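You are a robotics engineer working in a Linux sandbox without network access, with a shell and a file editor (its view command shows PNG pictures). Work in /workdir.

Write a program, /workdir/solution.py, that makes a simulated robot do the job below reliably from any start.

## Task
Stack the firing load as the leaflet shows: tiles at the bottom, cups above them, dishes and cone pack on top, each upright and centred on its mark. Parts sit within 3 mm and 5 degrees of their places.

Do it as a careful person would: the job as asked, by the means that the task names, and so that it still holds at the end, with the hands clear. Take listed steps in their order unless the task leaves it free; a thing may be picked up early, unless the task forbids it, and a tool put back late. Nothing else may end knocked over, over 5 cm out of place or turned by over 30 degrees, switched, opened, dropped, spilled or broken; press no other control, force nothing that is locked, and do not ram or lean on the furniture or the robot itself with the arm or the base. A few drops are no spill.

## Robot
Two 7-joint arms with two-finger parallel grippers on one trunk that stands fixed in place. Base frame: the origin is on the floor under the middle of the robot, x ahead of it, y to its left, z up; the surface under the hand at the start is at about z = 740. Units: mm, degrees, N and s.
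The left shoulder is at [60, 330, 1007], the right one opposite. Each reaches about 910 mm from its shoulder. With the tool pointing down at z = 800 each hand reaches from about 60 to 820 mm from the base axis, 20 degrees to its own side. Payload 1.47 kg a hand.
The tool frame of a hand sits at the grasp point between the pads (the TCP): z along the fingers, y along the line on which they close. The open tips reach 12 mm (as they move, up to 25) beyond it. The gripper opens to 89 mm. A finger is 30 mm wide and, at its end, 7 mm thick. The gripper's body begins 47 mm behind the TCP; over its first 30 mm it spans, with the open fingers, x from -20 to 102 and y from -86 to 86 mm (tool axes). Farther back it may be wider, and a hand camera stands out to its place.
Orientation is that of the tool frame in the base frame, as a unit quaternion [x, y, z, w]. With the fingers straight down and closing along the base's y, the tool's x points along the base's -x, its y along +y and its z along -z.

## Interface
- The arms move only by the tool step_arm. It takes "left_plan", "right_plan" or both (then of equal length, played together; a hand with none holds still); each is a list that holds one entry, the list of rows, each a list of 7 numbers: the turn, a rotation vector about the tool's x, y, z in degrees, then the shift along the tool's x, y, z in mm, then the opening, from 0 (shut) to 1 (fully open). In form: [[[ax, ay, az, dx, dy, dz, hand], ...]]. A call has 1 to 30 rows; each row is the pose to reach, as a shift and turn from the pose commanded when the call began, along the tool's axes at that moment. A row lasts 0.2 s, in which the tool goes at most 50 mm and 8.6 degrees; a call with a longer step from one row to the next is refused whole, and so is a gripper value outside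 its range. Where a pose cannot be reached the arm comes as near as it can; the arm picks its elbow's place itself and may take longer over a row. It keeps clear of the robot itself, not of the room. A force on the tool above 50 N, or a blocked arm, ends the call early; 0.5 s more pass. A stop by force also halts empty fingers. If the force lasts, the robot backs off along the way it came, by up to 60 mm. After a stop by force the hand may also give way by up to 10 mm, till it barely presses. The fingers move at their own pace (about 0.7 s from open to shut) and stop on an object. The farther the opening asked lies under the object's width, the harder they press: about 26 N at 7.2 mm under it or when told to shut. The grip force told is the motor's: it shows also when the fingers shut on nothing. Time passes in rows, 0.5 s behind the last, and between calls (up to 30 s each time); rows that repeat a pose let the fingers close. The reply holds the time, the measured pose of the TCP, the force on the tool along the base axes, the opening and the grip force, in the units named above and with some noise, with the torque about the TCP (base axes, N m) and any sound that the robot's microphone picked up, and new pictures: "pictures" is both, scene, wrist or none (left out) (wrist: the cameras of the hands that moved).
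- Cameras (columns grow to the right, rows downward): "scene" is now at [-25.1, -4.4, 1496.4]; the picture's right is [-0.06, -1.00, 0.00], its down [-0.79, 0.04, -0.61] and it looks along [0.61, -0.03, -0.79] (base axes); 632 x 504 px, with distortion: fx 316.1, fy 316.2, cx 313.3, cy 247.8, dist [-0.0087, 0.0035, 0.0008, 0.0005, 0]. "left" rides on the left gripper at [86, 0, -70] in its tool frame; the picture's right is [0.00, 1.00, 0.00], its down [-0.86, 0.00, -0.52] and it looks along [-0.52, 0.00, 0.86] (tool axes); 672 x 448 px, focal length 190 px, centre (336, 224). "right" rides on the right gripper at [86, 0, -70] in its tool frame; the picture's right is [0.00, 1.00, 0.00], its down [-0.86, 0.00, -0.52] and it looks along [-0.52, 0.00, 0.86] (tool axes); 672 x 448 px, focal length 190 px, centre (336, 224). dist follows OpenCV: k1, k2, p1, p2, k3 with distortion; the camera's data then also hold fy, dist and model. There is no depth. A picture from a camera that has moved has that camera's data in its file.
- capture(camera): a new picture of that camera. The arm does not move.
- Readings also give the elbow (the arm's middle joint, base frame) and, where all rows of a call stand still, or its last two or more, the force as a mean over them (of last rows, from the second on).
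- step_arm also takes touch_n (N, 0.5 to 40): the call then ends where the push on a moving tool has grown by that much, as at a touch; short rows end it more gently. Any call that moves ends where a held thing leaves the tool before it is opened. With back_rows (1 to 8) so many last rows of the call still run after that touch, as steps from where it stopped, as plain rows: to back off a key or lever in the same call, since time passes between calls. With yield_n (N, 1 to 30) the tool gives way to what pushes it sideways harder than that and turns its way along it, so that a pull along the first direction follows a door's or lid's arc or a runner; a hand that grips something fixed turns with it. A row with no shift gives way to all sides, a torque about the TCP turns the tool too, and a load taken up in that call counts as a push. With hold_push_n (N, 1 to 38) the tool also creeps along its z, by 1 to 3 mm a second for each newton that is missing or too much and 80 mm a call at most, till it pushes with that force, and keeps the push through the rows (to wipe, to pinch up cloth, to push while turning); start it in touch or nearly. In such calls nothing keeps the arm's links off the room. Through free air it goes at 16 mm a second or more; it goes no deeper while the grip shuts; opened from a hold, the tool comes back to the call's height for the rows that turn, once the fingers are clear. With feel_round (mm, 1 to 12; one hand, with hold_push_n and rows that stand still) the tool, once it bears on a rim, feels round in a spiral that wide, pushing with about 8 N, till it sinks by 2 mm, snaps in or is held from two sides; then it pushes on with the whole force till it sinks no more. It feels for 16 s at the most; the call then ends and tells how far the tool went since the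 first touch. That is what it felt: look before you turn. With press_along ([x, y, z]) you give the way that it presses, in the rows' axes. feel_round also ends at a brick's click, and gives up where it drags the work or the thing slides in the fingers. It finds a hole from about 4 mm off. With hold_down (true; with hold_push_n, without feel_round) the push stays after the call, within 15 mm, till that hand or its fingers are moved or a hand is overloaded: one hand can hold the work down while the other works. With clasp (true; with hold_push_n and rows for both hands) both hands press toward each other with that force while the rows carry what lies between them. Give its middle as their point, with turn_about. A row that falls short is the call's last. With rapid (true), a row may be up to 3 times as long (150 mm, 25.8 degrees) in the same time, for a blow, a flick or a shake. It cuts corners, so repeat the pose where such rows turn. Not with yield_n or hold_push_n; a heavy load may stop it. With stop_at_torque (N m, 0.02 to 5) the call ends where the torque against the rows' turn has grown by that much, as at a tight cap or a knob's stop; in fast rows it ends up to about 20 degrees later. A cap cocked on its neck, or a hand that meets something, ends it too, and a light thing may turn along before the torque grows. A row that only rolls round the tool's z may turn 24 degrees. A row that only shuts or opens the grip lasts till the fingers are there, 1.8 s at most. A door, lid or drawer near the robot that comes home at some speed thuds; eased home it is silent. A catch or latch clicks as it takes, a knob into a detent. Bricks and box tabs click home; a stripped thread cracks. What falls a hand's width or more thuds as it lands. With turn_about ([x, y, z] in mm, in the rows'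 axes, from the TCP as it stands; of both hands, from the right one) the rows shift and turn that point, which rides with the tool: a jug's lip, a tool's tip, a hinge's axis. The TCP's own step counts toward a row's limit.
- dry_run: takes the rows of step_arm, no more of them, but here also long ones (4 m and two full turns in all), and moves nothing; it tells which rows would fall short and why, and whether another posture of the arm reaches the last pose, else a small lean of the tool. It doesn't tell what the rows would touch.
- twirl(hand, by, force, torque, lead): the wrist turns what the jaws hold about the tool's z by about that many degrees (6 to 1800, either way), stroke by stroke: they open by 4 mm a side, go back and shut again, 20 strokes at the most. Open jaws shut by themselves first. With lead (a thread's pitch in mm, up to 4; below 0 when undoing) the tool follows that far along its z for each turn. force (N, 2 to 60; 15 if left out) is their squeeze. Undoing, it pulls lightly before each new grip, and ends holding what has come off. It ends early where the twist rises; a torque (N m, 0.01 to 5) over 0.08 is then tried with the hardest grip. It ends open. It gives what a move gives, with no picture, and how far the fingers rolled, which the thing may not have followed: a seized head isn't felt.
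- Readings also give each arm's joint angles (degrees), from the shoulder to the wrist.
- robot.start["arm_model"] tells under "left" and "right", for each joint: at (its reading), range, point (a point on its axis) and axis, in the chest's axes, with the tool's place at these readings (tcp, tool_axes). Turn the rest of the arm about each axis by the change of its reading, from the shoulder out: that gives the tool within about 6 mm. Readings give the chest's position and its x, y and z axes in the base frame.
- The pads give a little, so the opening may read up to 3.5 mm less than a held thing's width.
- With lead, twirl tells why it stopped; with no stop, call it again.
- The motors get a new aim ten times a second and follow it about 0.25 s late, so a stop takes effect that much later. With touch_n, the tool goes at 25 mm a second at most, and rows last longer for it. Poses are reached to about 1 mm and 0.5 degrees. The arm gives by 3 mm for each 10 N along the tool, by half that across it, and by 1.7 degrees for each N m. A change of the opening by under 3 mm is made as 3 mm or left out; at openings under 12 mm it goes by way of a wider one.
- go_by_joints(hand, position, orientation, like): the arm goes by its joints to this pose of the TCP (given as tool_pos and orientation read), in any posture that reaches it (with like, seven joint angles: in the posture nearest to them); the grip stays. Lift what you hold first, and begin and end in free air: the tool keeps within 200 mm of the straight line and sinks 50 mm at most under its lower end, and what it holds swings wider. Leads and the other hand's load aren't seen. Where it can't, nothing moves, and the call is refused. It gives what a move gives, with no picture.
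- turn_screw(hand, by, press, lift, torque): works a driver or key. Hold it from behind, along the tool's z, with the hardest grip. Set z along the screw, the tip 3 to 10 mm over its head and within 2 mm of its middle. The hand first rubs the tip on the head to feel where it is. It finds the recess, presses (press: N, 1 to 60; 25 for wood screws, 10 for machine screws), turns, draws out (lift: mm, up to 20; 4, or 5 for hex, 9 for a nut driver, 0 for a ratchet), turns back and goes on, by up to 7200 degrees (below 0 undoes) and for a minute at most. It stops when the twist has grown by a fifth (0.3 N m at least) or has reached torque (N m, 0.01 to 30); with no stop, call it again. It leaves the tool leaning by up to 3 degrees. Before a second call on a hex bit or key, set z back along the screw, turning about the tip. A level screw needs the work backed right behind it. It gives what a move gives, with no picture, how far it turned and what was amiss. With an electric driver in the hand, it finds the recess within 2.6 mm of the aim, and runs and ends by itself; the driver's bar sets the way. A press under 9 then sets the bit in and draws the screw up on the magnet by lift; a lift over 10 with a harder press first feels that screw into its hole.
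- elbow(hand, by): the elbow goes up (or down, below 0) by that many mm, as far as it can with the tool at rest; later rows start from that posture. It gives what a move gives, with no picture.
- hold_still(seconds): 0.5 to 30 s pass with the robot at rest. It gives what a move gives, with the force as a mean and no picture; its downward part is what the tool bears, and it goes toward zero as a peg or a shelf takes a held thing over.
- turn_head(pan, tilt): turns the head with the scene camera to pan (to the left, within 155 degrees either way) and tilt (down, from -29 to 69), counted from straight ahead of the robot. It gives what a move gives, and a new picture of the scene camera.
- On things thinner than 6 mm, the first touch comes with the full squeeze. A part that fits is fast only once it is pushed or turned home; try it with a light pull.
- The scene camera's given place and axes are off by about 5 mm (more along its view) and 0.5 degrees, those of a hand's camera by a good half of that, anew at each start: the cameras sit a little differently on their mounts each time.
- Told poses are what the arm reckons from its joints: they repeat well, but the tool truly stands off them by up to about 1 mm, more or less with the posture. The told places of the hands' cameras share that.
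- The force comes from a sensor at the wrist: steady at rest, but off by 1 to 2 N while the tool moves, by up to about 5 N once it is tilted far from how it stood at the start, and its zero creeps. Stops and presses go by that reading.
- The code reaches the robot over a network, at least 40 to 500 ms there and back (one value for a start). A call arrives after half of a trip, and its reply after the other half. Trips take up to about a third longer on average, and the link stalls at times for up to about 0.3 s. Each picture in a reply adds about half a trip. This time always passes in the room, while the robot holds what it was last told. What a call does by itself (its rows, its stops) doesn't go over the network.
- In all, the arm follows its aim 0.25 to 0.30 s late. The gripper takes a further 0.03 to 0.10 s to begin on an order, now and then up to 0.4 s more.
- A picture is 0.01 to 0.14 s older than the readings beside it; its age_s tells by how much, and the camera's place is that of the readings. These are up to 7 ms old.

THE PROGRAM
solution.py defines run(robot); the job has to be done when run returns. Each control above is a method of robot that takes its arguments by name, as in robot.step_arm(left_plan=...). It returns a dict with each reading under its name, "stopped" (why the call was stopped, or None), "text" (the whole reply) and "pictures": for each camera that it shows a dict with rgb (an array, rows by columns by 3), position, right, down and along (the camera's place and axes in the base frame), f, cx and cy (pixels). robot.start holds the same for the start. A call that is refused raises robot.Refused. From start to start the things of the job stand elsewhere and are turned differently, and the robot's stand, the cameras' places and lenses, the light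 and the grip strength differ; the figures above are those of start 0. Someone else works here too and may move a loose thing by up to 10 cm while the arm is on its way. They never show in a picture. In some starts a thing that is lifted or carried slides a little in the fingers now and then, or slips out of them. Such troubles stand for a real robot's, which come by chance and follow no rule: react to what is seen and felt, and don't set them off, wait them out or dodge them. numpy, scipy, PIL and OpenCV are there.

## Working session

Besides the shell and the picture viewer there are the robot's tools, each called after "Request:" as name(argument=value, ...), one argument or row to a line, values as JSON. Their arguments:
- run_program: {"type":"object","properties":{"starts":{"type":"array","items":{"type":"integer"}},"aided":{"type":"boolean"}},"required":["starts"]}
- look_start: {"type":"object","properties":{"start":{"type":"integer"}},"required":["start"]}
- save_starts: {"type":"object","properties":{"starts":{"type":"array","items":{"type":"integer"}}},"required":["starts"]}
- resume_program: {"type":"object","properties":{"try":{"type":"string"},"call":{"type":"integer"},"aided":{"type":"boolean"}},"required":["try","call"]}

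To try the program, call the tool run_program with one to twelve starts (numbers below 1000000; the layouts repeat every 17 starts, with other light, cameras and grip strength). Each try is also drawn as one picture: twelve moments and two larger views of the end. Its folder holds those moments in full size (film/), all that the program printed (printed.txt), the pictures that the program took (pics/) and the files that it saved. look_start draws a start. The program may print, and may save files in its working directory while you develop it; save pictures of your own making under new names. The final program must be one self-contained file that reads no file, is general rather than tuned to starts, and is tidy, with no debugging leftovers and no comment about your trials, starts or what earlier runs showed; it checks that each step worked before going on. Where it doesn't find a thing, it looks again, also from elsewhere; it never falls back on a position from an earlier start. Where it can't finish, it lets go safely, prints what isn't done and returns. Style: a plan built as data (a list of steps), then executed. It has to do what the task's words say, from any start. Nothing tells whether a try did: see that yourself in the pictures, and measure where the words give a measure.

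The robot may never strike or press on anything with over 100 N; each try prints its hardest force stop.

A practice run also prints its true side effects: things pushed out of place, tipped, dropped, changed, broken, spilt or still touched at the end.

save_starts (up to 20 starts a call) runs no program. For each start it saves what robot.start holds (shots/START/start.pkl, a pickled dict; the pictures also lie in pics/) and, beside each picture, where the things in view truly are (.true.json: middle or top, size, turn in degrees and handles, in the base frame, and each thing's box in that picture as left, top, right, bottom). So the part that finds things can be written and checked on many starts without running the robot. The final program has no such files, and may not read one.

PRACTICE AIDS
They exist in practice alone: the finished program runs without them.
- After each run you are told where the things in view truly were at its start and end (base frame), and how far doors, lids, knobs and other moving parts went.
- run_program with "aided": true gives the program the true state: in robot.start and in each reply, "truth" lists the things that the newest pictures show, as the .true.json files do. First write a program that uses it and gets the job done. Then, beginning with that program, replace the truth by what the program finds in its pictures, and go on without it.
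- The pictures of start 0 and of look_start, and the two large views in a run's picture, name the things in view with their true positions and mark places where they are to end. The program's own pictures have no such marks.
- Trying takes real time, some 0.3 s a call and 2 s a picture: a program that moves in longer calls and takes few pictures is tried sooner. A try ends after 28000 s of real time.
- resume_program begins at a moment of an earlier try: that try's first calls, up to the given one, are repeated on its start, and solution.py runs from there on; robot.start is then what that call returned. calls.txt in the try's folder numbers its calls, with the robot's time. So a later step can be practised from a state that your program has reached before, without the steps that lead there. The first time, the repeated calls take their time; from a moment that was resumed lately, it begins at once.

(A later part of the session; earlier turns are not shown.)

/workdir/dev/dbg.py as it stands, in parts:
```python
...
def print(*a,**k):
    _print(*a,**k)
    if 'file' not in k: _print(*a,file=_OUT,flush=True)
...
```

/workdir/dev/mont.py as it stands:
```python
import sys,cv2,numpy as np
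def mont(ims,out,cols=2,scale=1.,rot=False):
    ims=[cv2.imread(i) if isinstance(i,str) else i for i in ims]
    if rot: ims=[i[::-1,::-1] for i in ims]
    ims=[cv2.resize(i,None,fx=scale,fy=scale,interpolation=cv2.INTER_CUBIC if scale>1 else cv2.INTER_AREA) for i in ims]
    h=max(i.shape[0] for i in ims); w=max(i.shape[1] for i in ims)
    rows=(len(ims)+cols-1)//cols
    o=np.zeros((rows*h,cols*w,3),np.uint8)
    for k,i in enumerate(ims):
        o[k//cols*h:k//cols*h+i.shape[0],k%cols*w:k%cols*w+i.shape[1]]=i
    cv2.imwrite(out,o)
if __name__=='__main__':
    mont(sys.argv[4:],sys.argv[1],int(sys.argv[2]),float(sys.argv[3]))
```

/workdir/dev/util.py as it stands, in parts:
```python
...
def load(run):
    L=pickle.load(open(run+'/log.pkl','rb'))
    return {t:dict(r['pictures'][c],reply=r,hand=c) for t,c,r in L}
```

```bash
cd /workdir; cat src/40_find.py src/50_plan.py
```

```text
# ------------------------------------------------------------------------------------------
# Finding the parts on the table
# ------------------------------------------------------------------------------------------

CELL = 2.0
MAP_CORNER = np.array([200.0, -720.0])
MAP_SIZE = (420, 720)       # cells along x and y
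TALL = 350.0                # taken as the height of whatever can't be seen over


def to_cells(points):
    return (points[..., :2] - MAP_CORNER) / CELL


def blur(image, sigma):
    return cv2.GaussianBlur(image, (0, 0), sigma).reshape(image.shape)


def tones(picture, on_table):
    """Warmth, greenness and lightness of each pixel against those of the bare table round it."""
    logs = np.log(blur(picture.rgb.astype(np.float32), 0.7) + 8)
    full = logs @ np.array([(1, -0.5, 1 / 3), (0, 1, 1 / 3), (-1, -0.5, 1 / 3)], np.float32)
    small, on_table = full[2::4, 2::4], on_table[2::4, 2::4]
    shown = small[on_table] if on_table.any() else small.reshape(-1, 3)
    shown = shown[shown[:, 2] > np.median(shown[:, 2]) - 0.5]
    bare = usual = np.median(shown[shown[:, 0] <= np.percentile(shown[:, 0], 60)], axis=0)
    for spread in ((0.08, 0.025, 0.25), (0.05, 0.02, 0.2), (0.05, 0.02, 0.2)):
        trust = (on_table * np.exp(-0.5 * (((small - bare) / spread) ** 2).sum(-1))).astype(np.float32)[..., None]
        total, weight = (blur(image, 7) + 0.05 * blur(image, 25) for image in (trust * small, trust))
        bare = (total + 0.002 * usual) / (weight + 0.002)
    return full - cv2.resize(bare, (picture.width, picture.height))


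class Survey:
    """Pictures from several sides, merged into level maps of how much each spot shows a colour."""

    def __init__(self, pictures, table_z, known=()):
        self.pictures, self.table_z = pictures, table_z
        self.things, self.layers = [], {}
        self.weights, self.tones = [], []
        for picture in pictures:
            pixels = np.stack(np.meshgrid(np.arange(picture.width), np.arange(picture.height)), -1)
            ground = picture.ground(pixels, table_z)
            weight = (unit(ground - picture.eye)[..., 2] ** 2).astype(np.float32)
            for frame, solid in picture.blockers:
                picture.blank(weight, apply(frame, solid.corners()))
            on_table = (weight > 0) & (np.abs(ground[..., :2] - (530.0, 0.0)) < (220.0, 600.0)).all(-1)
            self.weights.append(weight)
            self.tones.append(tones(picture, on_table))
        for thing in known:
            self.explain(thing)

    def explain(self, thing):
        """Takes a thing as found: its pixels tell nothing more."""
        self.things.append(thing)
        self.layers = {}
        for picture, weight in zip(self.pictures, self.weights):
            for solid in thing.kind.solids:
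                picture.blank(weight, apply(thing.pose, solid.corners(2.0)))

    def merged(self, images, z):
        to_base = np.array([(CELL, 0, MAP_CORNER[0]), (0, CELL, MAP_CORNER[1]), (0, 0, z), (0, 0, 1)])
        return sum(cv2.warpPerspective(image, picture.lens @ inverse(picture.camera)[:3] @ to_base, MAP_SIZE,
                                       flags=cv2.INTER_LINEAR | cv2.WARP_INVERSE_MAP)
                   for picture, image in zip(self.pictures, images))

    def layer(self, colour, z):
        if (colour, z) not in self.layers:
            low, high = np.array(COLOURS[colour], np.float32).T
            softness = 4 * np.array(COLOUR_BLUR, np.float32)
            shares = (np.clip(np.minimum(t - low, high - t) / softness + 0.5, 0, 1) for t in self.tones)
            shown = [w * s[..., 0] * s[..., 1] * s[..., 2] for w, s in zip(self.weights, shares)]
            self.layers[colour, z] = self.merged(shown, z) / (self.merged(self.weights, z) + 0.05)
        return self.layers[colour, z]

    def likeness(self, kind, z):
        """For each cell, how much it looks like a part standing there at best, and at which yaw."""
        best, yaws = np.full(MAP_SIZE[::-1], -9.0, np.float32), np.zeros(MAP_SIZE[::-1], np.float32)
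        half = int(max(np.linalg.norm(patch.points[:, :2], axis=1).max() for patch in kind.patches) / CELL) + 1
        for yaw in np.arange(0.0, kind.symmetry or 1.0, 6.0):
            kernels = {}
            for patch in kind.patches:
                kernel = kernels.setdefault((patch.colour, z + patch.points[0, 2]), np.zeros((2 * half + 1,) * 2))
                cells = np.round(apply(upright(0, 0, 0, yaw), patch.points) / CELL).astype(int) + half
                np.add.at(kernel, (cells[:, 1], cells[:, 0]), patch.weight / len(cells))
            score = sum(cv2.filter2D(self.layer(*key), -1, kernel) for key, kernel in kernels.items())
            yaws[score > best] = yaw
            best = np.maximum(best, score)
        return blur(best, 0.7), yaws

    def candidates(self, kind, count, z):
        """The likeliest spots for a part of this kind at that height, as (merit, thing)."""
        score, yaws = self.likeness(kind, z)
        for _ in range(count):
            row, column = np.unravel_index(score.argmax(), score.shape)
            likeness = float(score[row, column])
            if likeness < kind.least_likeness:
                return
            cv2.circle(score, (int(column), int(row)), int(1.8 * kind.solids[0].narrow / CELL), -9.0, -1)
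            frame = upright(*(MAP_CORNER + CELL * np.array([column, row])), z, yaws[row, column])
            near = sorted(self.pictures, key=lambda picture: gap(picture.camera, frame))[:6]
            found = fit(kind, frame, near, spans=(5.0, 5.0, 5.0), others=self.things)
            note("  candidate", kind.name, likeness, found.pose[:3, 3], yaw_of(found.pose), found.match, found.seen)  # DBG
            if isinstance(kind, Shelf):
                yield likeness, Thing(kind, found.pose)
            elif found.good(0.5, 0.3):
                yield likeness + found.match, Thing(kind, found.pose)

    def find(self, wanted, z):
        """Looks for so many parts of each kind, standing at that height."""
        wanted = {kind: count for kind, count in wanted.items() if count > 0}
        candidates = [c for kind, count in wanted.items() for c in self.candidates(kind, count + 2, z)]
        found = []
        for _, thing in sorted(candidates, key=lambda candidate: -candidate[0]):
            if wanted[thing.kind] and not any(overlap(thing, other) for other in self.things):
                wanted[thing.kind] -= 1
                found.append(thing)
                self.explain(thing)
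        return found

    def blocked(self, height):
        """The cells that, at this height, are seen against something else than the table."""
        z = self.table_z + height
        weight = self.merged(self.weights, z)
        return blur(weight / (weight + 0.05) - self.layer("table", z), 1.5) > 0.62

    def surroundings(self):
        """Where the table's top is, and how high at most whatever else there is stands over it."""
        x, y = np.meshgrid(*(corner + CELL * np.arange(size) for corner, size in zip(MAP_CORNER, MAP_SIZE)))
        covered = self.blocked(0.0)
        before_table = (covered[np.abs(y[:, 0]) < 400].mean(0) > 0.4) & (x[0] < 450)
        floor = x < np.max(x[0][before_table], initial=x.min()) + 8.0
        covered &= ~floor
        heights, rising = np.zeros(covered.shape, np.float32), covered.copy()
        for level in (15.0, 30.0, 55.0, 90.0, 140.0):
            heights[rising] = level
            rising &= self.blocked(level)
        heights = np.minimum(heights, 45.0 + CELL * cv2.distanceTransform(np.uint8(covered), cv2.DIST_L2, 3))
        # The leaflet is the big thing that stands behind the parts.
        behind = cv2.morphologyEx(np.uint8(covered & (x > 640) & (x < 950)), cv2.MORPH_CLOSE, np.ones((15, 15)))
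        for outline in cv2.findContours(behind, cv2.RETR_EXTERNAL, cv2.CHAIN_APPROX_SIMPLE)[0]:
            _, row, _, rows = cv2.boundingRect(outline)
            if rows * CELL > 230 and abs(y[row + rows // 2, 0]) < 420:
                cv2.fillConvexPoly(heights, cv2.convexHull(np.vstack([outline, outline + (60, 0)])), TALL)
        return ~floor & (heights == 0), heights


def overlap(thing, other):
    """Whether one thing would be inside another."""
    body = thing.kind.solids[0]
    middle = apply(inverse(other.pose) @ thing.pose, body.high / 2 * UP)
    return other.kind.solids[0].distance(middle) < min(0.8 * body.narrow, body.high / 2 - 2.0)


class Table:
    """What is believed to be on the table."""

    def __init__(self):
        self.z = 740.0
        self.things = []
        self.top = np.ones(MAP_SIZE[::-1], bool)
        self.bulk = np.zeros(MAP_SIZE[::-1], np.float32)

    def others(self, *things):
        return [t for t in self.things if t not in things]


# ------------------------------------------------------------------------------------------
# Choosing grips and ways that are in reach and clear of everything
# ------------------------------------------------------------------------------------------

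MARGINS = (13.0, 9.0, 6.0, 4.0, 2.0)
HOVER = 22.0          # of the fingertips over a part, before they go down round it
LEANS = (0.0, -8.0, 8.0, -14.0, 14.0, -20.0, 20.0, -25.0, 25.0, -30.0, 30.0)


class Relief:
    """How high everything on the table stands, grown by a margin to all sides."""

    def __init__(self, table, without=()):
        self.table = table
        self.things = [t for t in table.things if t not in without]
        self.grown = {}

    def heights(self, margin):
        if margin not in self.grown:
            size = 2 * int(margin / CELL) + 1
            heights = cv2.dilate(self.table.bulk, np.ones((size, size), np.uint8)) + np.float32(self.table.z)
            solids = []
            for thing in self.things:
                for solid in thing.kind.solids:
                    corners = apply(thing.pose, solid.corners(margin))
                    flat = isinstance(thing.kind, Shelf) and tilt_of(thing.pose) < 5
                    solids.append((corners[:, 2].max() - (margin if flat else 0.0), corners))
            for top, corners in solids:
                cover = np.zeros(heights.shape, np.uint8)
                cv2.fillConvexPoly(cover, cv2.convexHull(np.round(to_cells(corners)).astype(np.int32)), 1)
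                heights[(cover > 0) & (heights < top)] = top
            self.grown[margin] = heights
        return self.grown[margin]

    def lift_needed(self, points, margin):
        cells = np.round(to_cells(points)).astype(int)
        heights = self.heights(margin)
        below = heights[np.clip(cells[:, 1], 0, heights.shape[0] - 1), np.clip(cells[:, 0], 0, heights.shape[1] - 1)]
        return float((below - points[:, 2]).max())

    def clearance(self, points):
        return next((margin for margin in MARGINS if self.lift_needed(points, margin) < 0), 0.0)


def grip_pose(kind, frame, yaw, lean):
    """The tool's pose when it holds a part that stands there."""
    axes = tool_axes(yaw, lean)
    tip_z = kind.tip_height + 15.0 * abs(np.sin(np.radians(lean)))
    middle = (kind.tip_height + min(kind.solids[0].high, kind.tip_height + 30.0)) / 2
    tip = middle * UP + axes[:, 2] * (middle - tip_z) / np.cos(np.radians(lean))
    return pose(frame[:3, 3] + tip - tip_reach(kind.grip_width) * axes[:, 2], axes)


def hover_height(kind):
    return max(kind.height - kind.tip_height + HOVER, 45.0)


def pose_cost(hand, tool, rise, points, relief):
    """How awkward a pose of the tool is; infinite where it can't be used."""
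    spare = min(hand.spare_reach(tool), hand.spare_reach(shifted(tool, rise * UP)))
    if spare < 5.0:
        return np.inf
    clearance = relief.clearance(apply(tool, points))
    if not clearance:
        return np.inf
    roll = hand.roll(tool)[1]
    near_stop = max(0.0, 15.0 - roll) + max(0.0, roll - 290.0) / 2
    return 0.12 * max(0.0, 30.0 - spare) + 14.0 / clearance - 14.0 / MARGINS[0] + 0.06 * near_stop + roll / 900.0


@dataclass
class Route:
    """How one hand takes a part and sets it down: yaws of the tool, and its lean throughout."""
    cost: float
    hand: Hand
    lean: float
    pick_yaw: float
    place_yaw: float


def best_route(hands, kind, source, target, relief):
    points = gripper_points(kind.grip_width + 2 * kind.room)
    best = Route(np.inf, hands[0], 0.0, 0.0, 0.0)
    turns = kind.grip_turns or np.arange(0.0, 360.0, 15.0)
    for lean in (lean for lean in LEANS if abs(lean) <= kind.max_lean):
        lean_cost = abs(lean) * 2.5 / kind.max_lean
        if lean_cost >= best.cost:
            break
        for hand in hands:
            picks, places = ([pose_cost(hand, grip_pose(kind, frame, yaw_of(frame) + by, lean), rise, points, relief)
                              for by in turns] for frame, rise in ((source, hover_height(kind)), (target, 30.0)))
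            for i, pick in enumerate(picks):
                for j, place in enumerate(places):
                    if kind.symmetry and wrap(turns[i] - turns[j], kind.symmetry):
                        continue
                    pick_yaw, place_yaw = yaw_of(source) + turns[i], yaw_of(target) + turns[j]
                    cost = lean_cost + pick + place + abs(wrap(pick_yaw - place_yaw)) / 600.0
                    if cost < best.cost:
                        best = Route(cost, hand, lean, pick_yaw, place_yaw)
    return best


def way(hand, target, relief):
    """Poses that take the tool, and what it holds, over everything between it and the target."""
    points = gripper_points(max(hand.opening, hand.asked))
    if hand.held:
        points = np.vstack([points] + [apply(hand.in_hand, outline_points(s)) for s in hand.held.kind.solids])
    start = hand.aim
    frames = [start] + hand.between(start, target, 12.0, 5.0)
    lifts = np.array([max(0.0, relief.lift_needed(apply(frame, points), MARGINS[0]) + 5.0) for frame in frames])
    lifts = maximum_filter1d(lifts, 3)
    lifts = np.minimum(np.maximum.accumulate(lifts), np.maximum.accumulate(lifts[::-1])[::-1])
    lifts = np.array([(lifts - 6.0 * np.abs(np.arange(len(lifts)) - i)).max() for i in range(len(lifts))])
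    frames = [shifted(frame, lift * UP) for frame, lift in zip(frames, lifts)]
    return frames[:-1:2] + [frames[-1], target]


def outline_points(solid):
    if solid.half_y is None:
        return solid.corners()
    axes = [np.linspace(-half, half, int(half / 10) + 2) for half in (solid.half_x, solid.half_y)]
    return np.stack(np.meshgrid(*axes, (solid.low, solid.high)), -1).reshape(-1, 3)
```

```bash
cd /workdir; cat src/60_job.py; cat dev/dbg.py dev/build.py dev/core.py dev/det.py
```

```text
# ------------------------------------------------------------------------------------------
# The job
# ------------------------------------------------------------------------------------------

@dataclass(frozen=True)
class Step:
    """Put a part of this kind on the uppermost shelf, at this spot in the shelf's axes."""
    kind: Kind
    spot: tuple
    words: str


PLAN = [
    Step(TILE, RINGS[0], "the first tile on the bottom shelf"),
    Step(TILE, RINGS[1], "the second tile on the bottom shelf"),
    Step(SHORT_PROP, PEGS[0], "the first short prop on its peg"),
    Step(SHORT_PROP, PEGS[1], "the second short prop on its peg"),
    Step(SHORT_PROP, PEGS[2], "the third short prop on its peg"),
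    Step(SHELF, (0.0, 0.0), "the middle shelf on the short props"),
    Step(CUP, RINGS[0], "the first cup on the middle shelf"),
    Step(CUP, RINGS[1], "the second cup on the middle shelf"),
    Step(TALL_PROP, PEGS[0], "the first tall prop on its spigot"),
    Step(TALL_PROP, PEGS[1], "the second tall prop on its spigot"),
    Step(TALL_PROP, PEGS[2], "the third tall prop on its spigot"),
    Step(SHELF, (0.0, 0.0), "the top shelf on the tall props"),
    Step(CONES, RECTANGLE, "the cone pack on the top shelf"),
    Step(DISH, RINGS[0], "the first dish on the top shelf"),
    Step(DISH, RINGS[1], "the second dish on the top shelf"),
]

# Poses of the left tool (x, y, height over the table, yaw, lean); the right one's are mirrored.
PARKED = (400.0, 440.0, 290.0, 30.0, 0.0)
VIEWS = ((500.0, 380.0, 230.0, 20.0, 0.0), (600.0, 330.0, 210.0, 90.0, 0.0), (600.0, 260.0, 200.0, 180.0, -20.0),
         (560.0, 150.0, 200.0, 265.0, 0.0), (540.0, 40.0, 190.0, 110.0, -15.0), (580.0, 60.0, 190.0, 0.0, 20.0))
ATTEMPTS = 4


class Job:
    def __init__(self, robot):
        self.robot = robot
        self.hands = [Hand(robot, "left"), Hand(robot, "right")]
        self.table = Table()
        self.shelves = []       # of the stack, from the bottom
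        self.props = []         # on the uppermost shelf

    # Moving about

    def station(self, hand, x, y, height, yaw, lean):
        return pose((x, hand.side * y, self.table.z + height), tool_axes(hand.side * yaw, lean))

    def travel(self, hand, target):
        hand.go(*way(hand, target, Relief(self.table, [hand.held])))

    def park(self, hand):
        parked = self.station(hand, *PARKED)
        if gap(hand.pose, parked) > 5:
            self.travel(hand, parked)

    def make_room(self, hand):
        for other in self.hands:
            if other is not hand:
                self.park(other)

    # Looking round

    def look_round(self, views):
        pictures = []
        for hand in self.hands:
            self.make_room(hand)
            for view in views:
                self.travel(hand, self.station(hand, *view))
                pictures.append(hand.look())
        return pictures

    def survey(self):
        pictures = self.look_round(VIEWS)
        stacked = [t for t in self.table.things if t.stacked]
        seen = truth_things(pictures)
        self.table.things = stacked + [t for t in seen if not any(s.kind is t.kind and np.linalg.norm(s.pose[:3, 3] - t.pose[:3, 3]) < 10 for s in stacked)]
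        return pictures

    def prepare(self):
        for hand in self.hands:
            hand.ease(self.station(hand, *PARKED))
        pictures = self.survey()
        shelves = [t for t in self.table.things if isinstance(t.kind, Shelf)]
        self.table.z = calibrate(pictures, shelves, self.table.things, self.table.z)
        base = next(t for t in shelves if t.kind is BASE)
        base.stacked = True
        self.shelves = [base]

    def measure(self, thing, pictures, span, match=0.3):
        """Brings a standing thing's pose up to date; False if it isn't about there."""
        found = fit(thing.kind, thing.pose, pictures, spans=(span, span, span / 2), others=self.table.others(thing))
        note("measure", thing.kind.name, found.pose[:3, 3], yaw_of(found.pose), "moved", found.pose[:3, 3] - thing.pose[:3, 3], found.match, found.seen, true_of(thing, pictures[-1]))  # DBG
        snap(thing.kind, found.pose, pictures, self.table.others(thing))  # DBG
        if found.good(match, 0.2):
            thing.pose = found.pose
        return found.good(match, 0.2)

    def measure_stack(self, pictures):
        """Measures the uppermost shelf, and takes what stands on it along."""
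        shelf = self.shelves[-1]
        before = shelf.pose
        if not self.measure(shelf, pictures, 4.0):
            raise Setback("the stack is not where it was")
        for thing in self.table.others(shelf):
            if thing.stacked:
                thing.pose = shelf.pose @ inverse(before) @ thing.pose

    # One part from here to there

    def place_of(self, step):
        shelf = self.shelves[-1]
        height = shelf.kind.height + (self.props[0].kind.shoulder if step.kind is SHELF else 0.0)
        return shelf.pose @ pose((*step.spot, height))

    def choose(self, step):
        target = self.place_of(step)
        options = [(best_route(self.hands, t.kind, t.pose, target, Relief(self.table, [t])), t)
                   for t in self.table.things if t.kind is step.kind and not t.stacked]
        return min(options, key=lambda option: option[0].cost)

    def pick(self, thing, route):
        hand, kind = route.hand, thing.kind
        against = route.pick_yaw - yaw_of(thing.pose)

        def grip():
            return grip_pose(kind, thing.pose, yaw_of(thing.pose) + against, route.lean)

        self.make_room(hand)
        hand.asked = kind.grip_width + 2 * kind.room
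        self.travel(hand, shifted(grip(), hover_height(kind) * UP))
        if not self.measure(thing, [hand.look("hover", thing)], 8.0, 0.45):
            raise Setback(f"the {kind.name} is not where it was")
        hand.go(shifted(grip(), (hover_height(kind) - HOVER / 2) * UP), speed=12.0)
        if not hand.move(grip(), speed=5.0, touch_n=4.0):
            raise Setback(f"the fingers met something on the way down to the {kind.name}")
        if not self.measure(thing, [hand.look("round", thing)], 4.0):
            raise Setback(f"the {kind.name} is not between the fingers")
        if gap(hand.pose, grip()) > 1.2:
            hand.settle(grip(), 0.8)
        hand.grip(0.0)
        note("gripped", hand.opening, hand.force, inverse(hand.pose)[:3] @ thing.pose[:, 3])  # DBG
        if abs(hand.opening - kind.grip_width) > 4.0:
            raise Setback(f"the fingers did not close on the {kind.name} as they should")
        self.measure(thing, [hand.look("gripped", thing)], 2.0)
        hand.held, hand.in_hand = thing, inverse(hand.pose) @ thing.pose
        note("in hand", hand.in_hand[:3, 3])  # DBG

    def check_hold(self, hand, picture):
        thing = hand.held
        axes = hand.pose[:3, :3]
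        twists = np.array([[*axes[:, 0], 0, 0, 0], [*axes[:, 2], 0, 0, 0], [0, 0, 0, *axes[:, 1]]])
        found = fit(thing.kind, hand.pose @ hand.in_hand, [picture], twists, (6.0, 6.0, 8.0))
        now = inverse(hand.pose) @ found.pose
        thing.pose = hand.pose @ hand.in_hand
        note("hold", thing.kind.name, now[:3, 3] - hand.in_hand[:3, 3], turn_between(hand.in_hand, now), found.match, found.seen, hand.opening, true_of(thing, picture))  # DBG
        snap(thing.kind, found.pose, [picture])  # DBG
        true_hold(hand, picture)  # DBG

    def tool_for(self, hand, target, yaw):
        """The tool's pose, about that yaw, at which what it holds stands at the target."""
        period = hand.held.kind.symmetry
        tool = target @ inverse(hand.in_hand)
        by = wrap(yaw - tool_yaw(tool))
        if period:
            by = period * round(by / period)
        return target @ upright(0, 0, 0, by) @ inverse(hand.in_hand)

    def carry_out(self, step):
        route, thing = self.choose(step)
        hand, kind = route.hand, thing.kind
        note("=====", step.words, hand.name, route.cost, route.lean, route.pick_yaw, route.place_yaw)  # DBG
        if not np.isfinite(route.cost):
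            raise Setback("no route")
        if kind is SHELF:
            self.make_room(hand)
            self.travel(hand, shifted(grip_pose(kind, self.place_of(step), route.place_yaw, route.lean), 35.0 * UP))
            self.measure_stack([hand.look("review", self.shelves[-1])])
        self.pick(thing, route)
        hand.go(shifted(hand.aim, 15.0 * UP), speed=8.0)
        self.check_hold(hand, hand.look("lifted", thing))

        def tool(height):
            return shifted(self.tool_for(hand, self.place_of(step), route.place_yaw), height * UP)

        engage = SPIGOT_HEIGHT if kind is SHELF else PEG_HEIGHT if isinstance(kind, Prop) else 0.0
        self.travel(hand, tool(engage + 20.0))
        picture = hand.look("over", thing)
        self.check_hold(hand, picture)
        if kind is not SHELF:
            self.measure_stack([picture])
        hand.settle(tool(engage + 3.0))
        picture = hand.look("aligned", thing)
        self.check_hold(hand, picture)
        if kind is not SHELF:
            self.measure_stack([picture])
        note("aligned", hand.pose[:3, 3] - tool(0)[:3, 3], hand.force)  # DBG
        hand.move(shifted(hand.aim, -(engage + 8.0) * UP), speed=1.2, touch_n=3.0)
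        note("down", hand.pose[:3, 3] - tool(0)[:3, 3], hand.force)  # DBG
        thing.pose = self.place_of(step)
        hand.look("down", thing)  # DBG
        hand.grip(kind.grip_width + 2 * kind.room)
        hand.held = None
        hand.look("open", thing)  # DBG
        hand.go(shifted(hand.aim, hover_height(kind) * UP), speed=12.0)
        picture = hand.look("after", thing)
        self.measure(thing, [picture], 4.0)
        thing.stacked = True
        if kind is SHELF:
            self.shelves.append(thing)
            self.props = []
        elif isinstance(kind, Prop):
            self.props.append(thing)

    def recover(self):
        for hand in self.hands:
            if hand.held and hand.opening > hand.held.kind.grip_width - 4:
                raise RuntimeError("still held")
            if hand.held:
                hand.look("dropped", hand.held)
            hand.held = None
            hand.grip(max(hand.opening + 14, 40))
            hand.move(shifted(hand.aim, 50 * UP), speed=12.0)
        self.survey()


def run(robot):
    job = Job(robot)
    job.prepare()
    for step in PLAN:
        for _ in range(ATTEMPTS):
            try:
                job.carry_out(step)
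                break
            except Setback as setback:
                print("SETBACK", setback)
                job.recover()
        else:
            return
    for hand in job.hands:
        job.park(hand)


# ---- development aids
import pickle as _pk
_LOG=[]; _SNAPS=[]
np.set_printoptions(precision=2,suppress=True,linewidth=200)
_OUT=open('notes.txt','w')
def note(*a):
    print(*[('%.2f'%x if isinstance(x,(float,np.floating)) else x) for x in a],flush=True,file=_OUT)
_print=print
def print(*a,**k):
    _print(*a,**k)
    if 'file' not in k: _print(*a,file=_OUT,flush=True)
def snap(kind,frame,pictures,others=()):
    pic=pictures[-1]; size=260
    u,v=pic.project(apply(frame,[0,0,kind.height/2]))
    half=min(260,int(max(20,1.3*np.abs(pic.project(apply(frame,np.vstack([s.corners() for s in kind.solids])))-(u,v)).max())))
    s=size/(2*half); u0,v0=u-half,v-half
    im=cv2.warpAffine(np.ascontiguousarray(pic.rgb[:,:,::-1]),np.array([[s,0,-u0*s],[0,s,-v0*s]]),(size,size),flags=cv2.INTER_CUBIC)
    t=Trace(pic,kind,frame,others,3.)
    if len(t.local):
        off,w=t.peaks(1.)
        for p,o,ww in zip(t.pixels,off,w):
            q=np.clip((p-(u0,v0))*s,-999,999)
            cv2.circle(im,(int(q[0]*16),int(q[1]*16)),14,(0,255,0) if abs(o)<.9 and ww>.3 else (0,0,255),-1,cv2.LINE_AA,4)
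    im=np.ascontiguousarray(im[::-1,::-1]); _SNAPS.append(im)
    cv2.putText(im,'%d p%s'%(len(_SNAPS)-1,getattr(pic,'index','')),(2,14),0,.5,(0,255,255),1)
    note('   snap',len(_SNAPS)-1,'pic',getattr(pic,'index',''))
_KINDS={'bottom kiln shelf':BASE,'slotted kiln shelf':SHELF,'short kiln prop':SHORT_PROP,'tall kiln prop':TALL_PROP,'unfired pink tile':TILE,'unfired teal cup':CUP,'unfired yellow dish':DISH,'cone pack':CONES}
_HALF={BASE:10,SHELF:5,SHORT_PROP:21,TALL_PROP:36,TILE:4.2,CUP:22,DISH:10,CONES:18}
def truth_things(pictures):
    out=[]
    for p in pictures[::-1]:
        for t in p.truth or []:
            k=_KINDS.get(t['name'])
            if k is None: continue
            P=upright(t['centre'][0],t['centre'][1],t['centre'][2]-_HALF[k],t['yaw'] if k.symmetry else 0)
            if abs(P[2,3]-740)<1.5: P[2,3]=_JOB[0].table.z
            if not any(o.kind is k and np.linalg.norm(o.pose[:3,3]-P[:3,3])<5 for o in out):
                out.append(Thing(k,P))
                if t['tilt']>5: print('TILTED',t)
    return out
def _true(thing,pic):
    c=apply(thing.pose,[0,0,_HALF[thing.kind]])
    ts=[t for t in (pic.truth or []) if _KINDS.get(t['name']) is thing.kind]
    return (min(ts,key=lambda t:np.linalg.norm(t['centre']-c)),c) if ts else (None,c)
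def true_of(thing,pic):
    t,c=_true(thing,pic)
    return '| true %s yaw %s tilt %s d %s'%(t['centre'],t['yaw'],t['tilt'],np.round(t['centre']-c,1)) if t else ''
def true_hold(hand,pic):
    t,c=_true(hand.held,pic)
    if t and (np.linalg.norm(t['centre']-c)>2.8 or t['tilt']>2.5):
        print('SLID',hand.held.kind.name,'pic',pic.index,np.round(hand.pose[:3,:3].T@(t['centre']-c),1),t['tilt'],t['yaw'])
        hand.in_hand=inverse(hand.pose)@shifted(hand.held.pose,t['centre']-c)
def _logged_look(self,tag='',thing=None):
    r=self.robot.capture(camera=self.name)
    p=self.picture(r['pictures'][self.name]); p.index=len(_LOG); p.truth=r.get('truth')
    ts=_JOB[0].table.things
    _LOG.append(dict(hand=self.name,tool=self.pose.copy(),opening=self.opening,told=p.told,focal=p.focal,mount=self.mount.copy(),
        png=cv2.imencode('.png',p.rgb)[1],held=self.held.kind.name if self.held else None,in_hand=self.in_hand,tag=tag,truth=p.truth,
        thing=next((i for i,t in enumerate(ts) if t is thing),None),force=self.force,joints=self.joints,
        things=[(t.kind.name,t.pose.copy(),t.stacked) for t in ts],z=_JOB[0].table.z))
    return p
Hand.look=_logged_look
_JOB=[]
_init=Job.__init__
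def _job_init(self,robot):
    _JOB.append(self); _init(self,robot)
Job.__init__=_job_init
_run=run
def run(robot):
    import traceback,time
    t0=time.process_time()
    try: _run(robot)
    except Exception: print(traceback.format_exc())
    finally:
        print('cpu',round(time.process_time()-t0),'pictures',len(_LOG))
        _pk.dump(dict(log=_LOG,snaps=[cv2.imencode('.jpg',s)[1] for s in _SNAPS]),open('log.pkl','wb'))
import glob,sys
src=''.join(open(f).read() for f in sorted(glob.glob('/workdir/src/*.py')))
if 'final' in sys.argv:
    src=''.join(l for l in src.splitlines(True) if not l.rstrip().endswith('# DBG'))
else:
    src+=open('/workdir/dev/dbg.py').read()
    for a in sys.argv[1:]: src+='\n'+open(a).read()
open('/workdir/solution.py','w').write(src)
compile(src,'solution.py','exec')
print(len(src.splitlines()),'lines')
import glob,sys,os
_ns=globals()
for _f in sorted(glob.glob('/workdir/src/*.py')):
    exec(compile(open(_f).read(),_f,'exec'),_ns)
import pickle
sys.path.insert(0,'/workdir/dev')
from mont import mont
def overlay(pic,kind,frame,others=(),half=None,size=396,flip=True):
    u,v=pic.project(apply(frame,[0,0,kind.height/2]))
    if half is None: half=int(max(20,1.25*np.abs(pic.project(apply(frame,np.vstack([s.corners() for s in kind.solids])))-(u,v)).max()))
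    half=min(half,300)
    s=size/(2*half); u0,v0=u-half,v-half
    M=np.array([[s,0,-u0*s],[0,s,-v0*s]])
    im=cv2.warpAffine(np.ascontiguousarray(pic.rgb[:,:,::-1]),M,(size,size),flags=cv2.INTER_CUBIC)
    t=Trace(pic,kind,frame,others,3.)
    if len(t.local):
        off,w=t.peaks(1.)
        for p,o,ww in zip(t.pixels,off,w):
            q=(p-(u0,v0))*s
            cv2.circle(im,(int(q[0]*16),int(q[1]*16)),20,(0,255,0) if abs(o)<.9 and ww>.4 else (0,0,255),-1,cv2.LINE_AA,4)
    return np.ascontiguousarray(im[::-1,::-1]) if flip else im
import json
KINDS={'bottom kiln shelf':BASE,'slotted kiln shelf':SHELF,'short kiln prop':SHORT_PROP,'tall kiln prop':TALL_PROP,'unfired pink tile':TILE,'unfired teal cup':CUP,'unfired yellow dish':DISH,'cone pack':CONES}
def true_things(s):
    from lay import truth
    return [Thing(KINDS[t['name']],upright(t['centre'][0],t['centre'][1],740,t['yaw'])) for t in truth(s)]
class FakeRobot:
    def __init__(s,start): s.start=start
def start_pics(s):
    d=pickle.load(open(f'/workdir/shots/{s}/start.pkl','rb')); r=FakeRobot(d)
    return [Hand(r,h).picture(d['pictures'][h]) for h in('left','right')]+[Picture(d['pictures']['scene'],np.zeros(6))]
SHOTS=sorted(int(x) for x in os.listdir('/workdir/shots'))
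np.set_printoptions(precision=2,suppress=True,linewidth=200)
def note(*a): print(*[('%.2f'%x if isinstance(x,(float,np.floating)) else x) for x in a],flush=True)
def snap(*a,**k): pass
BYNAME={k.name:k for k in KIT}
def load_log(run):
    d=pickle.load(open(run+'/log.pkl','rb')); r=FakeRobot(pickle.load(open('/workdir/shots/0/start.pkl','rb')))
    H={h:Hand(r,h) for h in('left','right')}; out=[]
    for i,e in enumerate(d['log']):
        h=H[e['hand']]; h.pose,h.opening=e['tool'],e['opening']; T=e['told']
        p=h.picture(dict(rgb=cv2.imdecode(e['png'],1),f=e['focal'][0],cx=336,cy=224,position=T[:3,3],right=T[:3,0],down=T[:3,1],along=T[:3,2]))
        p.entry=e; p.index=i; p.things=[Thing(BYNAME[n],P,s) for n,P,s in e['things']]; out.append(p); h.mount[:]=e['mount']
    return out,H
def load_some(run,idx,calibrated=False):
    d=pickle.load(open(run+'/log.pkl','rb')); r=FakeRobot(pickle.load(open('/workdir/shots/0/start.pkl','rb')))
    H={h:Hand(r,h) for h in('left','right')}; out=[]
    for i in idx:
        e=d['log'][i]
        h=H[e['hand']]; h.pose,h.opening=e['tool'],e['opening']; T=e['told']
        p=h.picture(dict(rgb=cv2.imdecode(e['png'],1),f=e['focal'][0],cx=336,cy=224,position=T[:3,3],right=T[:3,0],down=T[:3,1],along=T[:3,2]))
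        p.entry=e; p.index=i; p.truth=e.get('truth'); p.things=[Thing(BYNAME[n],P,s) for n,P,s in e['things']]; out.append(p)
        if calibrated: h.mount[:]=e['mount']
    return out,H
def survey_runs():
    return sorted(glob.glob('/workdir/runs/010_*')+glob.glob('/workdir/runs/011_*'),key=lambda r:int(r.split('start')[-1]))
import sys; sys.path.insert(0,'/workdir/dev')
from core import *
import core,time,collections
cv2.setNumThreads(1)
log=[]
core.note=lambda *a:log.append(a)
runs=survey_runs()
if len(sys.argv)>1: runs=runs[int(sys.argv[1])::int(sys.argv[2])]
for run in runs:
    P,H=load_some(run,range(12)); s=int(run.split('start')[-1]); T=true_things(s%17)
    t0=time.process_time(); log.clear()
    S=Survey(P,740.); sh=S.find({BASE:1,SHELF:2},740.)
    z=calibrate(P,sh,sh,740.)
    S=Survey(P,z,sh)
    for g in ((CUP,DISH,TILE,CONES),(TALL_PROP,SHORT_PROP)): S.find({k:KIT[k] for k in g},z)
    top,B=S.surroundings()
    err=[]
    for f in S.things:
        t=min((t for t in T if t.kind is f.kind),key=lambda t:gap(t.pose,f.pose))
        err.append((gap(t.pose,f.pose),abs(wrap(yaw_of(t.pose)-yaw_of(f.pose),f.kind.symmetry)) if f.kind.symmetry else 0))
    print('==',s,'z %.1f'%z,len(S.things),'%.1fs'%(time.process_time()-t0),'worst',np.max(err,0))
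    out=[]
    for k in KIT:
        tr=[];fa=[]
        for a in log:
            if a[0]=='  candidate' and a[1]==k.name:
                d=min(np.linalg.norm(t.pose[:2,3]-a[3][:2]) for t in T if t.kind is k)
                (tr if d<9 else fa).append((round(a[2],2),round(a[5],2)))
        out.append('%s %s/%s'%(k.name[:5],min(tr,key=sum) if tr else None,max(fa,key=sum) if fa else ''))
    print('   ',*out)
    im=cv2.applyColorMap(np.clip(B*1.5,0,255).astype(np.uint8),cv2.COLORMAP_JET); im[top]=(80,80,80)
    for t in S.things: cv2.polylines(im,[cv2.convexHull(to_cells(apply(t.pose,t.kind.solids[0].corners())).astype(np.int32))],True,(255,255,255))
    cv2.imwrite('dev/bulk%02d.png'%s,im.transpose(1,0,2)[::-1,::-1])
```

View /workdir/start0/pics/000_scene.png

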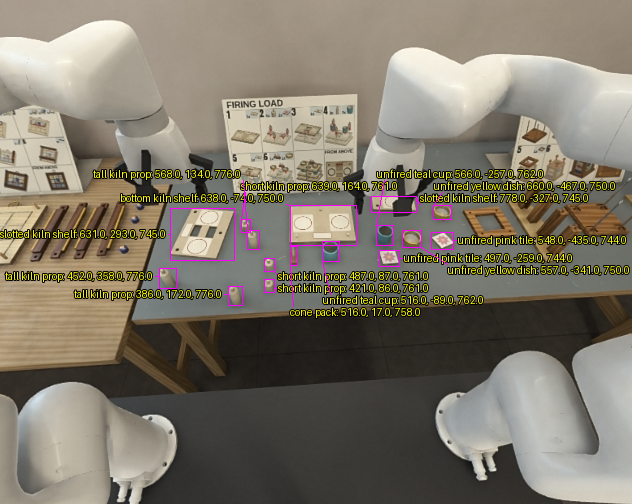

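```bash
cd /workdir; ls runs/010_start1 runs/010_start5; head -c 5000 runs/010_start1/notes.txt; cat dev/mont.py dev/snaps.py dev/moves.py dev/lay.py; python3 -c "
import json;d=json.load(open('/workdir/shots/0/pics/000_scene.true.json'));print(json.dumps(d)[:1500])"
```

```text
runs/010_start1:
calls.txt
film
film.png
log.pkl
notes.txt
pics
printed.txt
solution.py

runs/010_start5:
calls.txt
film
film.png
log.pkl
notes.txt
pics
printed.txt
solution.py
calibrated 740.54 [ 2.09 -0.42  2.57  0.11  0.22 -0.18] [ 2.11 -0.74  4.81 -0.18  0.11 -0.37] 28 0.29
===== the first tile on the bottom shelf left 0.17 0.00 21.00 344.84
measure tile [ 367.63 -198.02  740.54] 21.18 moved [-0.37 -0.02  0.  ] 1.00 1.00 | true [368.0, -198.0, 744.0] yaw 21.0 tilt 0 d [ 0.   0.  -0.7]
   snap 0 pic 12
measure tile [ 367.33 -198.17  740.54] 21.37 moved [-0.3  -0.15  0.  ] 0.93 1.00 | true [368.0, -198.0, 744.0] yaw 21.0 tilt 0 d [ 0.4  0.  -0.7]
   snap 1 pic 13
gripped 46.00 [0.1 0.  0.8] [ 0.68 -0.03 25.85]
measure tile [ 367.22 -197.67  740.54] 21.24 moved [-0.11  0.5   0.  ] 0.98 0.80 | true [368.0, -198.0, 745.0] yaw 21.0 tilt 0 d [0.7 0.2 0.3]
   snap 2 pic 14
in hand [ 0.61  0.47 25.85]
hold tile [ 0.33 -0.   -0.67] [ 0.    0.53 -0.  ] 0.92 0.80 46.00 | true [368.0, -198.0, 759.0] yaw 21.0 tilt 0 d [ 0.7  0.2 -0.3]
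   snap 3 pic 15
hold tile [ 0.81  0.   -1.46] [-0.   -0.42  0.  ] 0.71 0.80 46.00 | true [645.0, -20.0, 777.0] yaw -15.0 tilt 1 d [-0.3 -0.9 -0.2]
   snap 4 pic 16
measure bottom shelf [588.05  -4.07 740.54] 164.80 moved [-0.32 -0.49  0.  ] 0.96 0.57 | true [588.0, -4.0, 750.0] yaw 165.0 tilt 0 d [-0.4 -0.4 -0.5]
   snap 5 pic 16
hold tile [-0.4   0.    0.31] [-0.   -1.34  0.  ] 0.96 0.80 46.00 | true [645.0, -20.0, 762.0] yaw -15.0 tilt 0 d [-0.1 -0.2  0.1]
   snap 6 pic 17
measure bottom shelf [588.05  -3.64 740.54] 164.82 moved [-0.    0.43  0.  ] 0.72 0.55 | true [588.0, -4.0, 750.0] yaw 165.0 tilt 0 d [-0.1  0.1 -0.5]
   snap 7 pic 17
aligned [-0.01 -0.72  3.2 ] [ 0.   0.5 -0.1]
left stopped: stopped in row 6 (left hand): the force on the tool changed by as much as was asked; the commanded pose now lies on the row's line, as far along as the tool got [646.1 -20.5 780.4] [0.  0.4 0.4]
down [ 0.69 -0.82  0.  ] [0.  0.4 0.4]
measure tile [645.24 -20.33 754.54] 164.94 moved [ 0.25 -1.24  0.  ] 0.95 1.00 | true [646.0, -21.0, 758.0] yaw -15.0 tilt 0 d [ 1.  -1.9 -0.7]
   snap 8 pic 20
===== the second tile on the bottom shelf right 0.35 0.00 -132.00 254.82
measure tile [ 400.15 -320.64  740.54] -132.28 moved [1.15 0.36 0.  ] 1.00 1.00 | true [399.0, -321.0, 744.0] yaw -132.0 tilt 0 d [ 0.   0.  -0.7]
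   snap 9 pic 21
measure tile [ 400.47 -320.51  740.54] -132.27 moved [0.32 0.13 0.  ] 0.96 1.00 | true [399.0, -321.0, 744.0] yaw -132.0 tilt 0 d [-1.1 -0.4 -0.7]
   snap 10 pic 22
gripped 46.00 [-0.8  0.1  0.1] [ 0.51  0.2  25.76]
measure tile [ 400.71 -320.63  740.54] -132.17 moved [ 0.24 -0.13  0.  ] 0.96 0.80 | true [400.0, -321.0, 745.0] yaw -132.0 tilt 0 d [-0.5 -0.5  0.3]
   snap 11 pic 23
in hand [ 0.58  0.46 25.76]
hold tile [ 0.48  0.   -0.58] [ 0.    0.29 -0.  ] 0.94 0.80 46.00 | true [399.0, -321.0, 759.0] yaw -132.0 tilt 0 d [-1.2 -0.1 -0.7]
   snap 12 pic 24
hold tile [-0.35 -0.   -0.79] [-0.   -0.93  0.  ] 0.81 0.80 46.00 | true [530.0, 11.0, 778.0] yaw -105.0 tilt 0 d [-1.4 -1.2  0.2]
   snap 13 pic 25
measure bottom shelf [589.09  -3.8  740.54] 164.91 moved [ 1.04 -0.15  0.  ] 1.00 0.55 | true [588.0, -4.0, 750.0] yaw 165.0 tilt 0 d [-0.1 -0.4 -0.5]
   snap 14 pic 25
hold tile [ 0.71 -0.   -1.14] [ 0.    0.62 -0.  ] 0.79 0.80 46.00 | true [531.0, 11.0, 761.0] yaw -105.0 tilt 0 d [-1.  -0.8 -0.5]
   snap 15 pic 26
measure bottom shelf [589.31  -3.76 740.54] 164.92 moved [0.22 0.04 0.  ] 0.94 0.48 | true [588.0, -4.0, 750.0] yaw 165.0 tilt 0 d [-1.1 -0.2 -0.5]
   snap 16 pic 26
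aligned [-0.39  0.18  2.8 ] [-0.2  0.  -0.4]
right stopped: stopped in row 5 (right hand): the force on the tool changed by as much as was asked; the commanded pose now lies on the row's line, as far along as the tool got [531.5  11.4 780.4] [-0.3 -0.2  0.3]
down [-0.29  0.28  0.1 ] [-0.3 -0.2  0.3]
measure tile [532.52  11.47 754.54] 164.71 moved [ 0.18 -0.12  0.  ] 0.93 1.00 | true [531.0, 11.0, 758.0] yaw -105.0 tilt 0 d [-1.3 -0.6 -0.7]
   snap 17 pic 29
===== the first short prop on its peg right 0.32 0.00 300.00 254.92
measure short prop [ 411.37 -120.97  740.54] 0.00 moved [0.37 1.03 0.  ] 0.86 0.93 | true [411.0, -122.0, 761.0] yaw 126.0 tilt 0 d [ 0.   0.  -0.5]
   snap 18 pic 30
measure short prop [ 411.54 -121.08  740.54] 0.00 moved [ 0.17 -0.11  0.  ] 0.84 0.93 | true [411.0, -122.0, 761.0] yaw 126.0 tilt 0 d [-0.4 -1.  -0.5]
   snap 19 pic 31
gripped 23.50 [-0.4  0.4 -0.4] [-0.35 -0.07 29.66]
measure short prop [ 412.72 -120.46  740.54] 0.00 moved [1.17 0.62 0.  ] 0.74 0.58 | true [412.0, -121.0, 761.0] yaw 127.0 tilt 0 d [ 0.5  0.1 -0.5]
   snap 20 pic 32
in hand [-0.4   1.25 29.66]
hold short prop [-0.54 -0.    0.4 ] [1.05 0.61 0.  ] 0.82 0.58 23.50 | true [412.0, -122.0, 776.0] yaw 127.0 tilt 0 d [-0.4 -1.  -0.1]
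   snap 21 pic 33
hold short prop [-1.3   0.    0.79] [-0.69 -0.4  -0.  ] 0.46 0.60 23.50 | true [649.0, -77.0, 801.0] yaw 81.0 tilt 0 d [-1.5  0.2 -0.2]
   snap 22 pic 34
measure bottom shelf [588.92  -4.05 740.54] 164.82 moved [-0.4  -0.29  0.  ] 0.93 0.63 | true [588.0, -4.0, 750.0] yaw 165.0 tilt 0 d [-1.3 -0.2 -0.5]
   snap 23 pic 34
hold shortimport sys,cv2,numpy as np
def mont(ims,out,cols=2,scale=1.,rot=False):
    ims=[cv2.imread(i) if isinstance(i,str) else i for i in ims]
    if rot: ims=[i[::-1,::-1] for i in ims]
    ims=[cv2.resize(i,None,fx=scale,fy=scale,interpolation=cv2.INTER_CUBIC if scale>1 else cv2.INTER_AREA) for i in ims]
    h=max(i.shape[0] for i in ims); w=max(i.shape[1] for i in ims)
    rows=(len(ims)+cols-1)//cols
    o=np.zeros((rows*h,cols*w,3),np.uint8)
    for k,i in enumerate(ims):
        o[k//cols*h:k//cols*h+i.shape[0],k%cols*w:k%cols*w+i.shape[1]]=i
    cv2.imwrite(out,o)
if __name__=='__main__':
    mont(sys.argv[4:],sys.argv[1],int(sys.argv[2]),float(sys.argv[3]))
import sys,pickle,cv2; sys.path.insert(0,'/workdir/dev')
from mont import mont
d=pickle.load(open(sys.argv[1]+'/log.pkl','rb'))
ims=[]
for a in sys.argv[2:]:
    if a[0]=='p': ims.append(cv2.imdecode(d['log'][int(a[1:])]['png'],1)[::-1,::-1,::-1])
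    elif '-' in a: ims+=[cv2.imdecode(s,1) for s in d['snaps'][int(a.split('-')[0]):int(a.split('-')[1])+1]]
    else: ims.append(cv2.imdecode(d['snaps'][int(a)],1))
mont(ims,'/workdir/dev/a.png',min(len(ims),2 if sys.argv[2][0]=='p' else 6),1)
import sys,pickle,numpy as np
sys.path.insert(0,'/workdir/dev')
from lay import truth
for run in sys.argv[1:]:
    d=pickle.load(open(run+'/log.pkl','rb')); s=int(run.split('start')[-1])
    T=[dict(t,seen=-1) for t in truth(s%17)]
    for i,e in enumerate(d['log']):
        now=[t for t in e['truth'] or []]
        un=[]
        for t in now:
            m=[o for o in T if o['name']==t['name'] and np.linalg.norm(np.subtract(o['centre'],t['centre']))<4]
            if m: m[0].update(t,seen=i)
            else: un.append(t)
        for t in un:
            c=[o for o in T if o['name']==t['name'] and o['seen']<i]
            if not c: print(run,'new',t); continue
            near=np.linalg.norm(np.subtract(t['centre'],e['tool'][:3,3]))<60 and e['tag'] in('lifted','over','aligned','down','open')
            o=next((o for o in c if o.get('hand')),None) if near else None
            o=o or min(c,key=lambda o:np.linalg.norm(np.subtract(o['centre'],t['centre'])))
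            if not near: print(run,'pic',o['seen'],d['log'][o['seen']]['tag'],'->',i,e['tag'],t['name'],o['centre'],o['yaw'],'->',t['centre'],t['yaw'],t['tilt'],'tool',d['log'][i-1]['tool'][:3,3].round(),e['tool'][:3,3].round())
            o.update(t,seen=i,hand=near and e['tag'] not in('down','open'))
        if e['tag']=='after':
            for o in T: o['hand']=False
import json,glob,pickle,numpy as np,cv2
def truth(s):
    T={}
    for c in ['scene','left','right']:
        for t in json.load(open(f'shots/{s}/pics/000_{c}.true.json'))['things']:
            T[(t['name'],tuple(t['centre']))]=t
    return sorted(T.values(),key=lambda t:t['name'])
if __name__=='__main__':
  tiles=[]
  for s in range(17):
    T=truth(s)
    print('---',s,len(T))
    for t in T: print('  ',t['name'],t['centre'],t['size'],t['yaw'],t['tilt'], [k for k in t if k not in('name','centre','size','yaw','tilt','foot_top_z','box')] or '')
{"time_s": 0.0, "things": [{"name": "bottom kiln shelf", "centre": [638.0, -74.0, 750.0], "size": [200.0, 150.0, 20.0], "yaw": 88.0, "tilt": 0, "foot_top_z": [740.0, 760.0], "box": [290, 205, 356, 245]}, {"name": "unfired pink tile", "centre": [497.0, -259.0, 744.0], "size": [46.0, 46.0, 9.0], "yaw": 92.0, "tilt": 0, "foot_top_z": [740.0, 749.0], "box": [379, 250, 399, 266]}, {"name": "unfired pink tile", "centre": [548.0, -435.0, 744.0], "size": [46.0, 46.0, 9.0], "yaw": -68.0, "tilt": 0, "foot_top_z": [740.0, 749.0], "box": [431, 232, 453, 249]}, {"name": "short kiln prop", "centre": [639.0, 164.0, 761.0], "size": [24.0, 24.0, 42.0], "yaw": 167.0, "tilt": 0, "foot_top_z": [740.0, 782.0], "box": [241, 219, 250, 232]}, {"name": "short kiln prop", "centre": [487.0, 87.0, 761.0], "size": [24.0, 24.0, 42.0], "yaw": -170.0, "tilt": 0, "foot_top_z": [740.0, 782.0], "box":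 [264, 258, 274, 271]}, {"name": "short kiln prop", "centre": [421.0, 86.0, 761.0], "size": [24.0, 24.0, 42.0], "yaw": -56.0, "tilt": 0, "foot_top_z": [740.0, 782.0], "box": [264, 279, 274, 292]}, {"name": "slotted kiln shelf", "centre": [631.0, 293.0, 745.0], "size": [190.0, 140.0, 10.0], "yaw": -11.0, "tilt": 0, "foot_top_z": [740.0, 750.0], "box": [170, 208, 234, 260]}, {"name": "unfired teal cup", "centre": [516.0, -89.0, 762.0], "size": [46.0, 46.0, 44.0], "yaw": -83.0, "tilt": 0, "foot_top_z": [740.0, 784.0], "box": [322, 241, 339, 261]}, {"name": "unfired teal cup", "centre": [566.0, -257.0, 762.0], "size":
```

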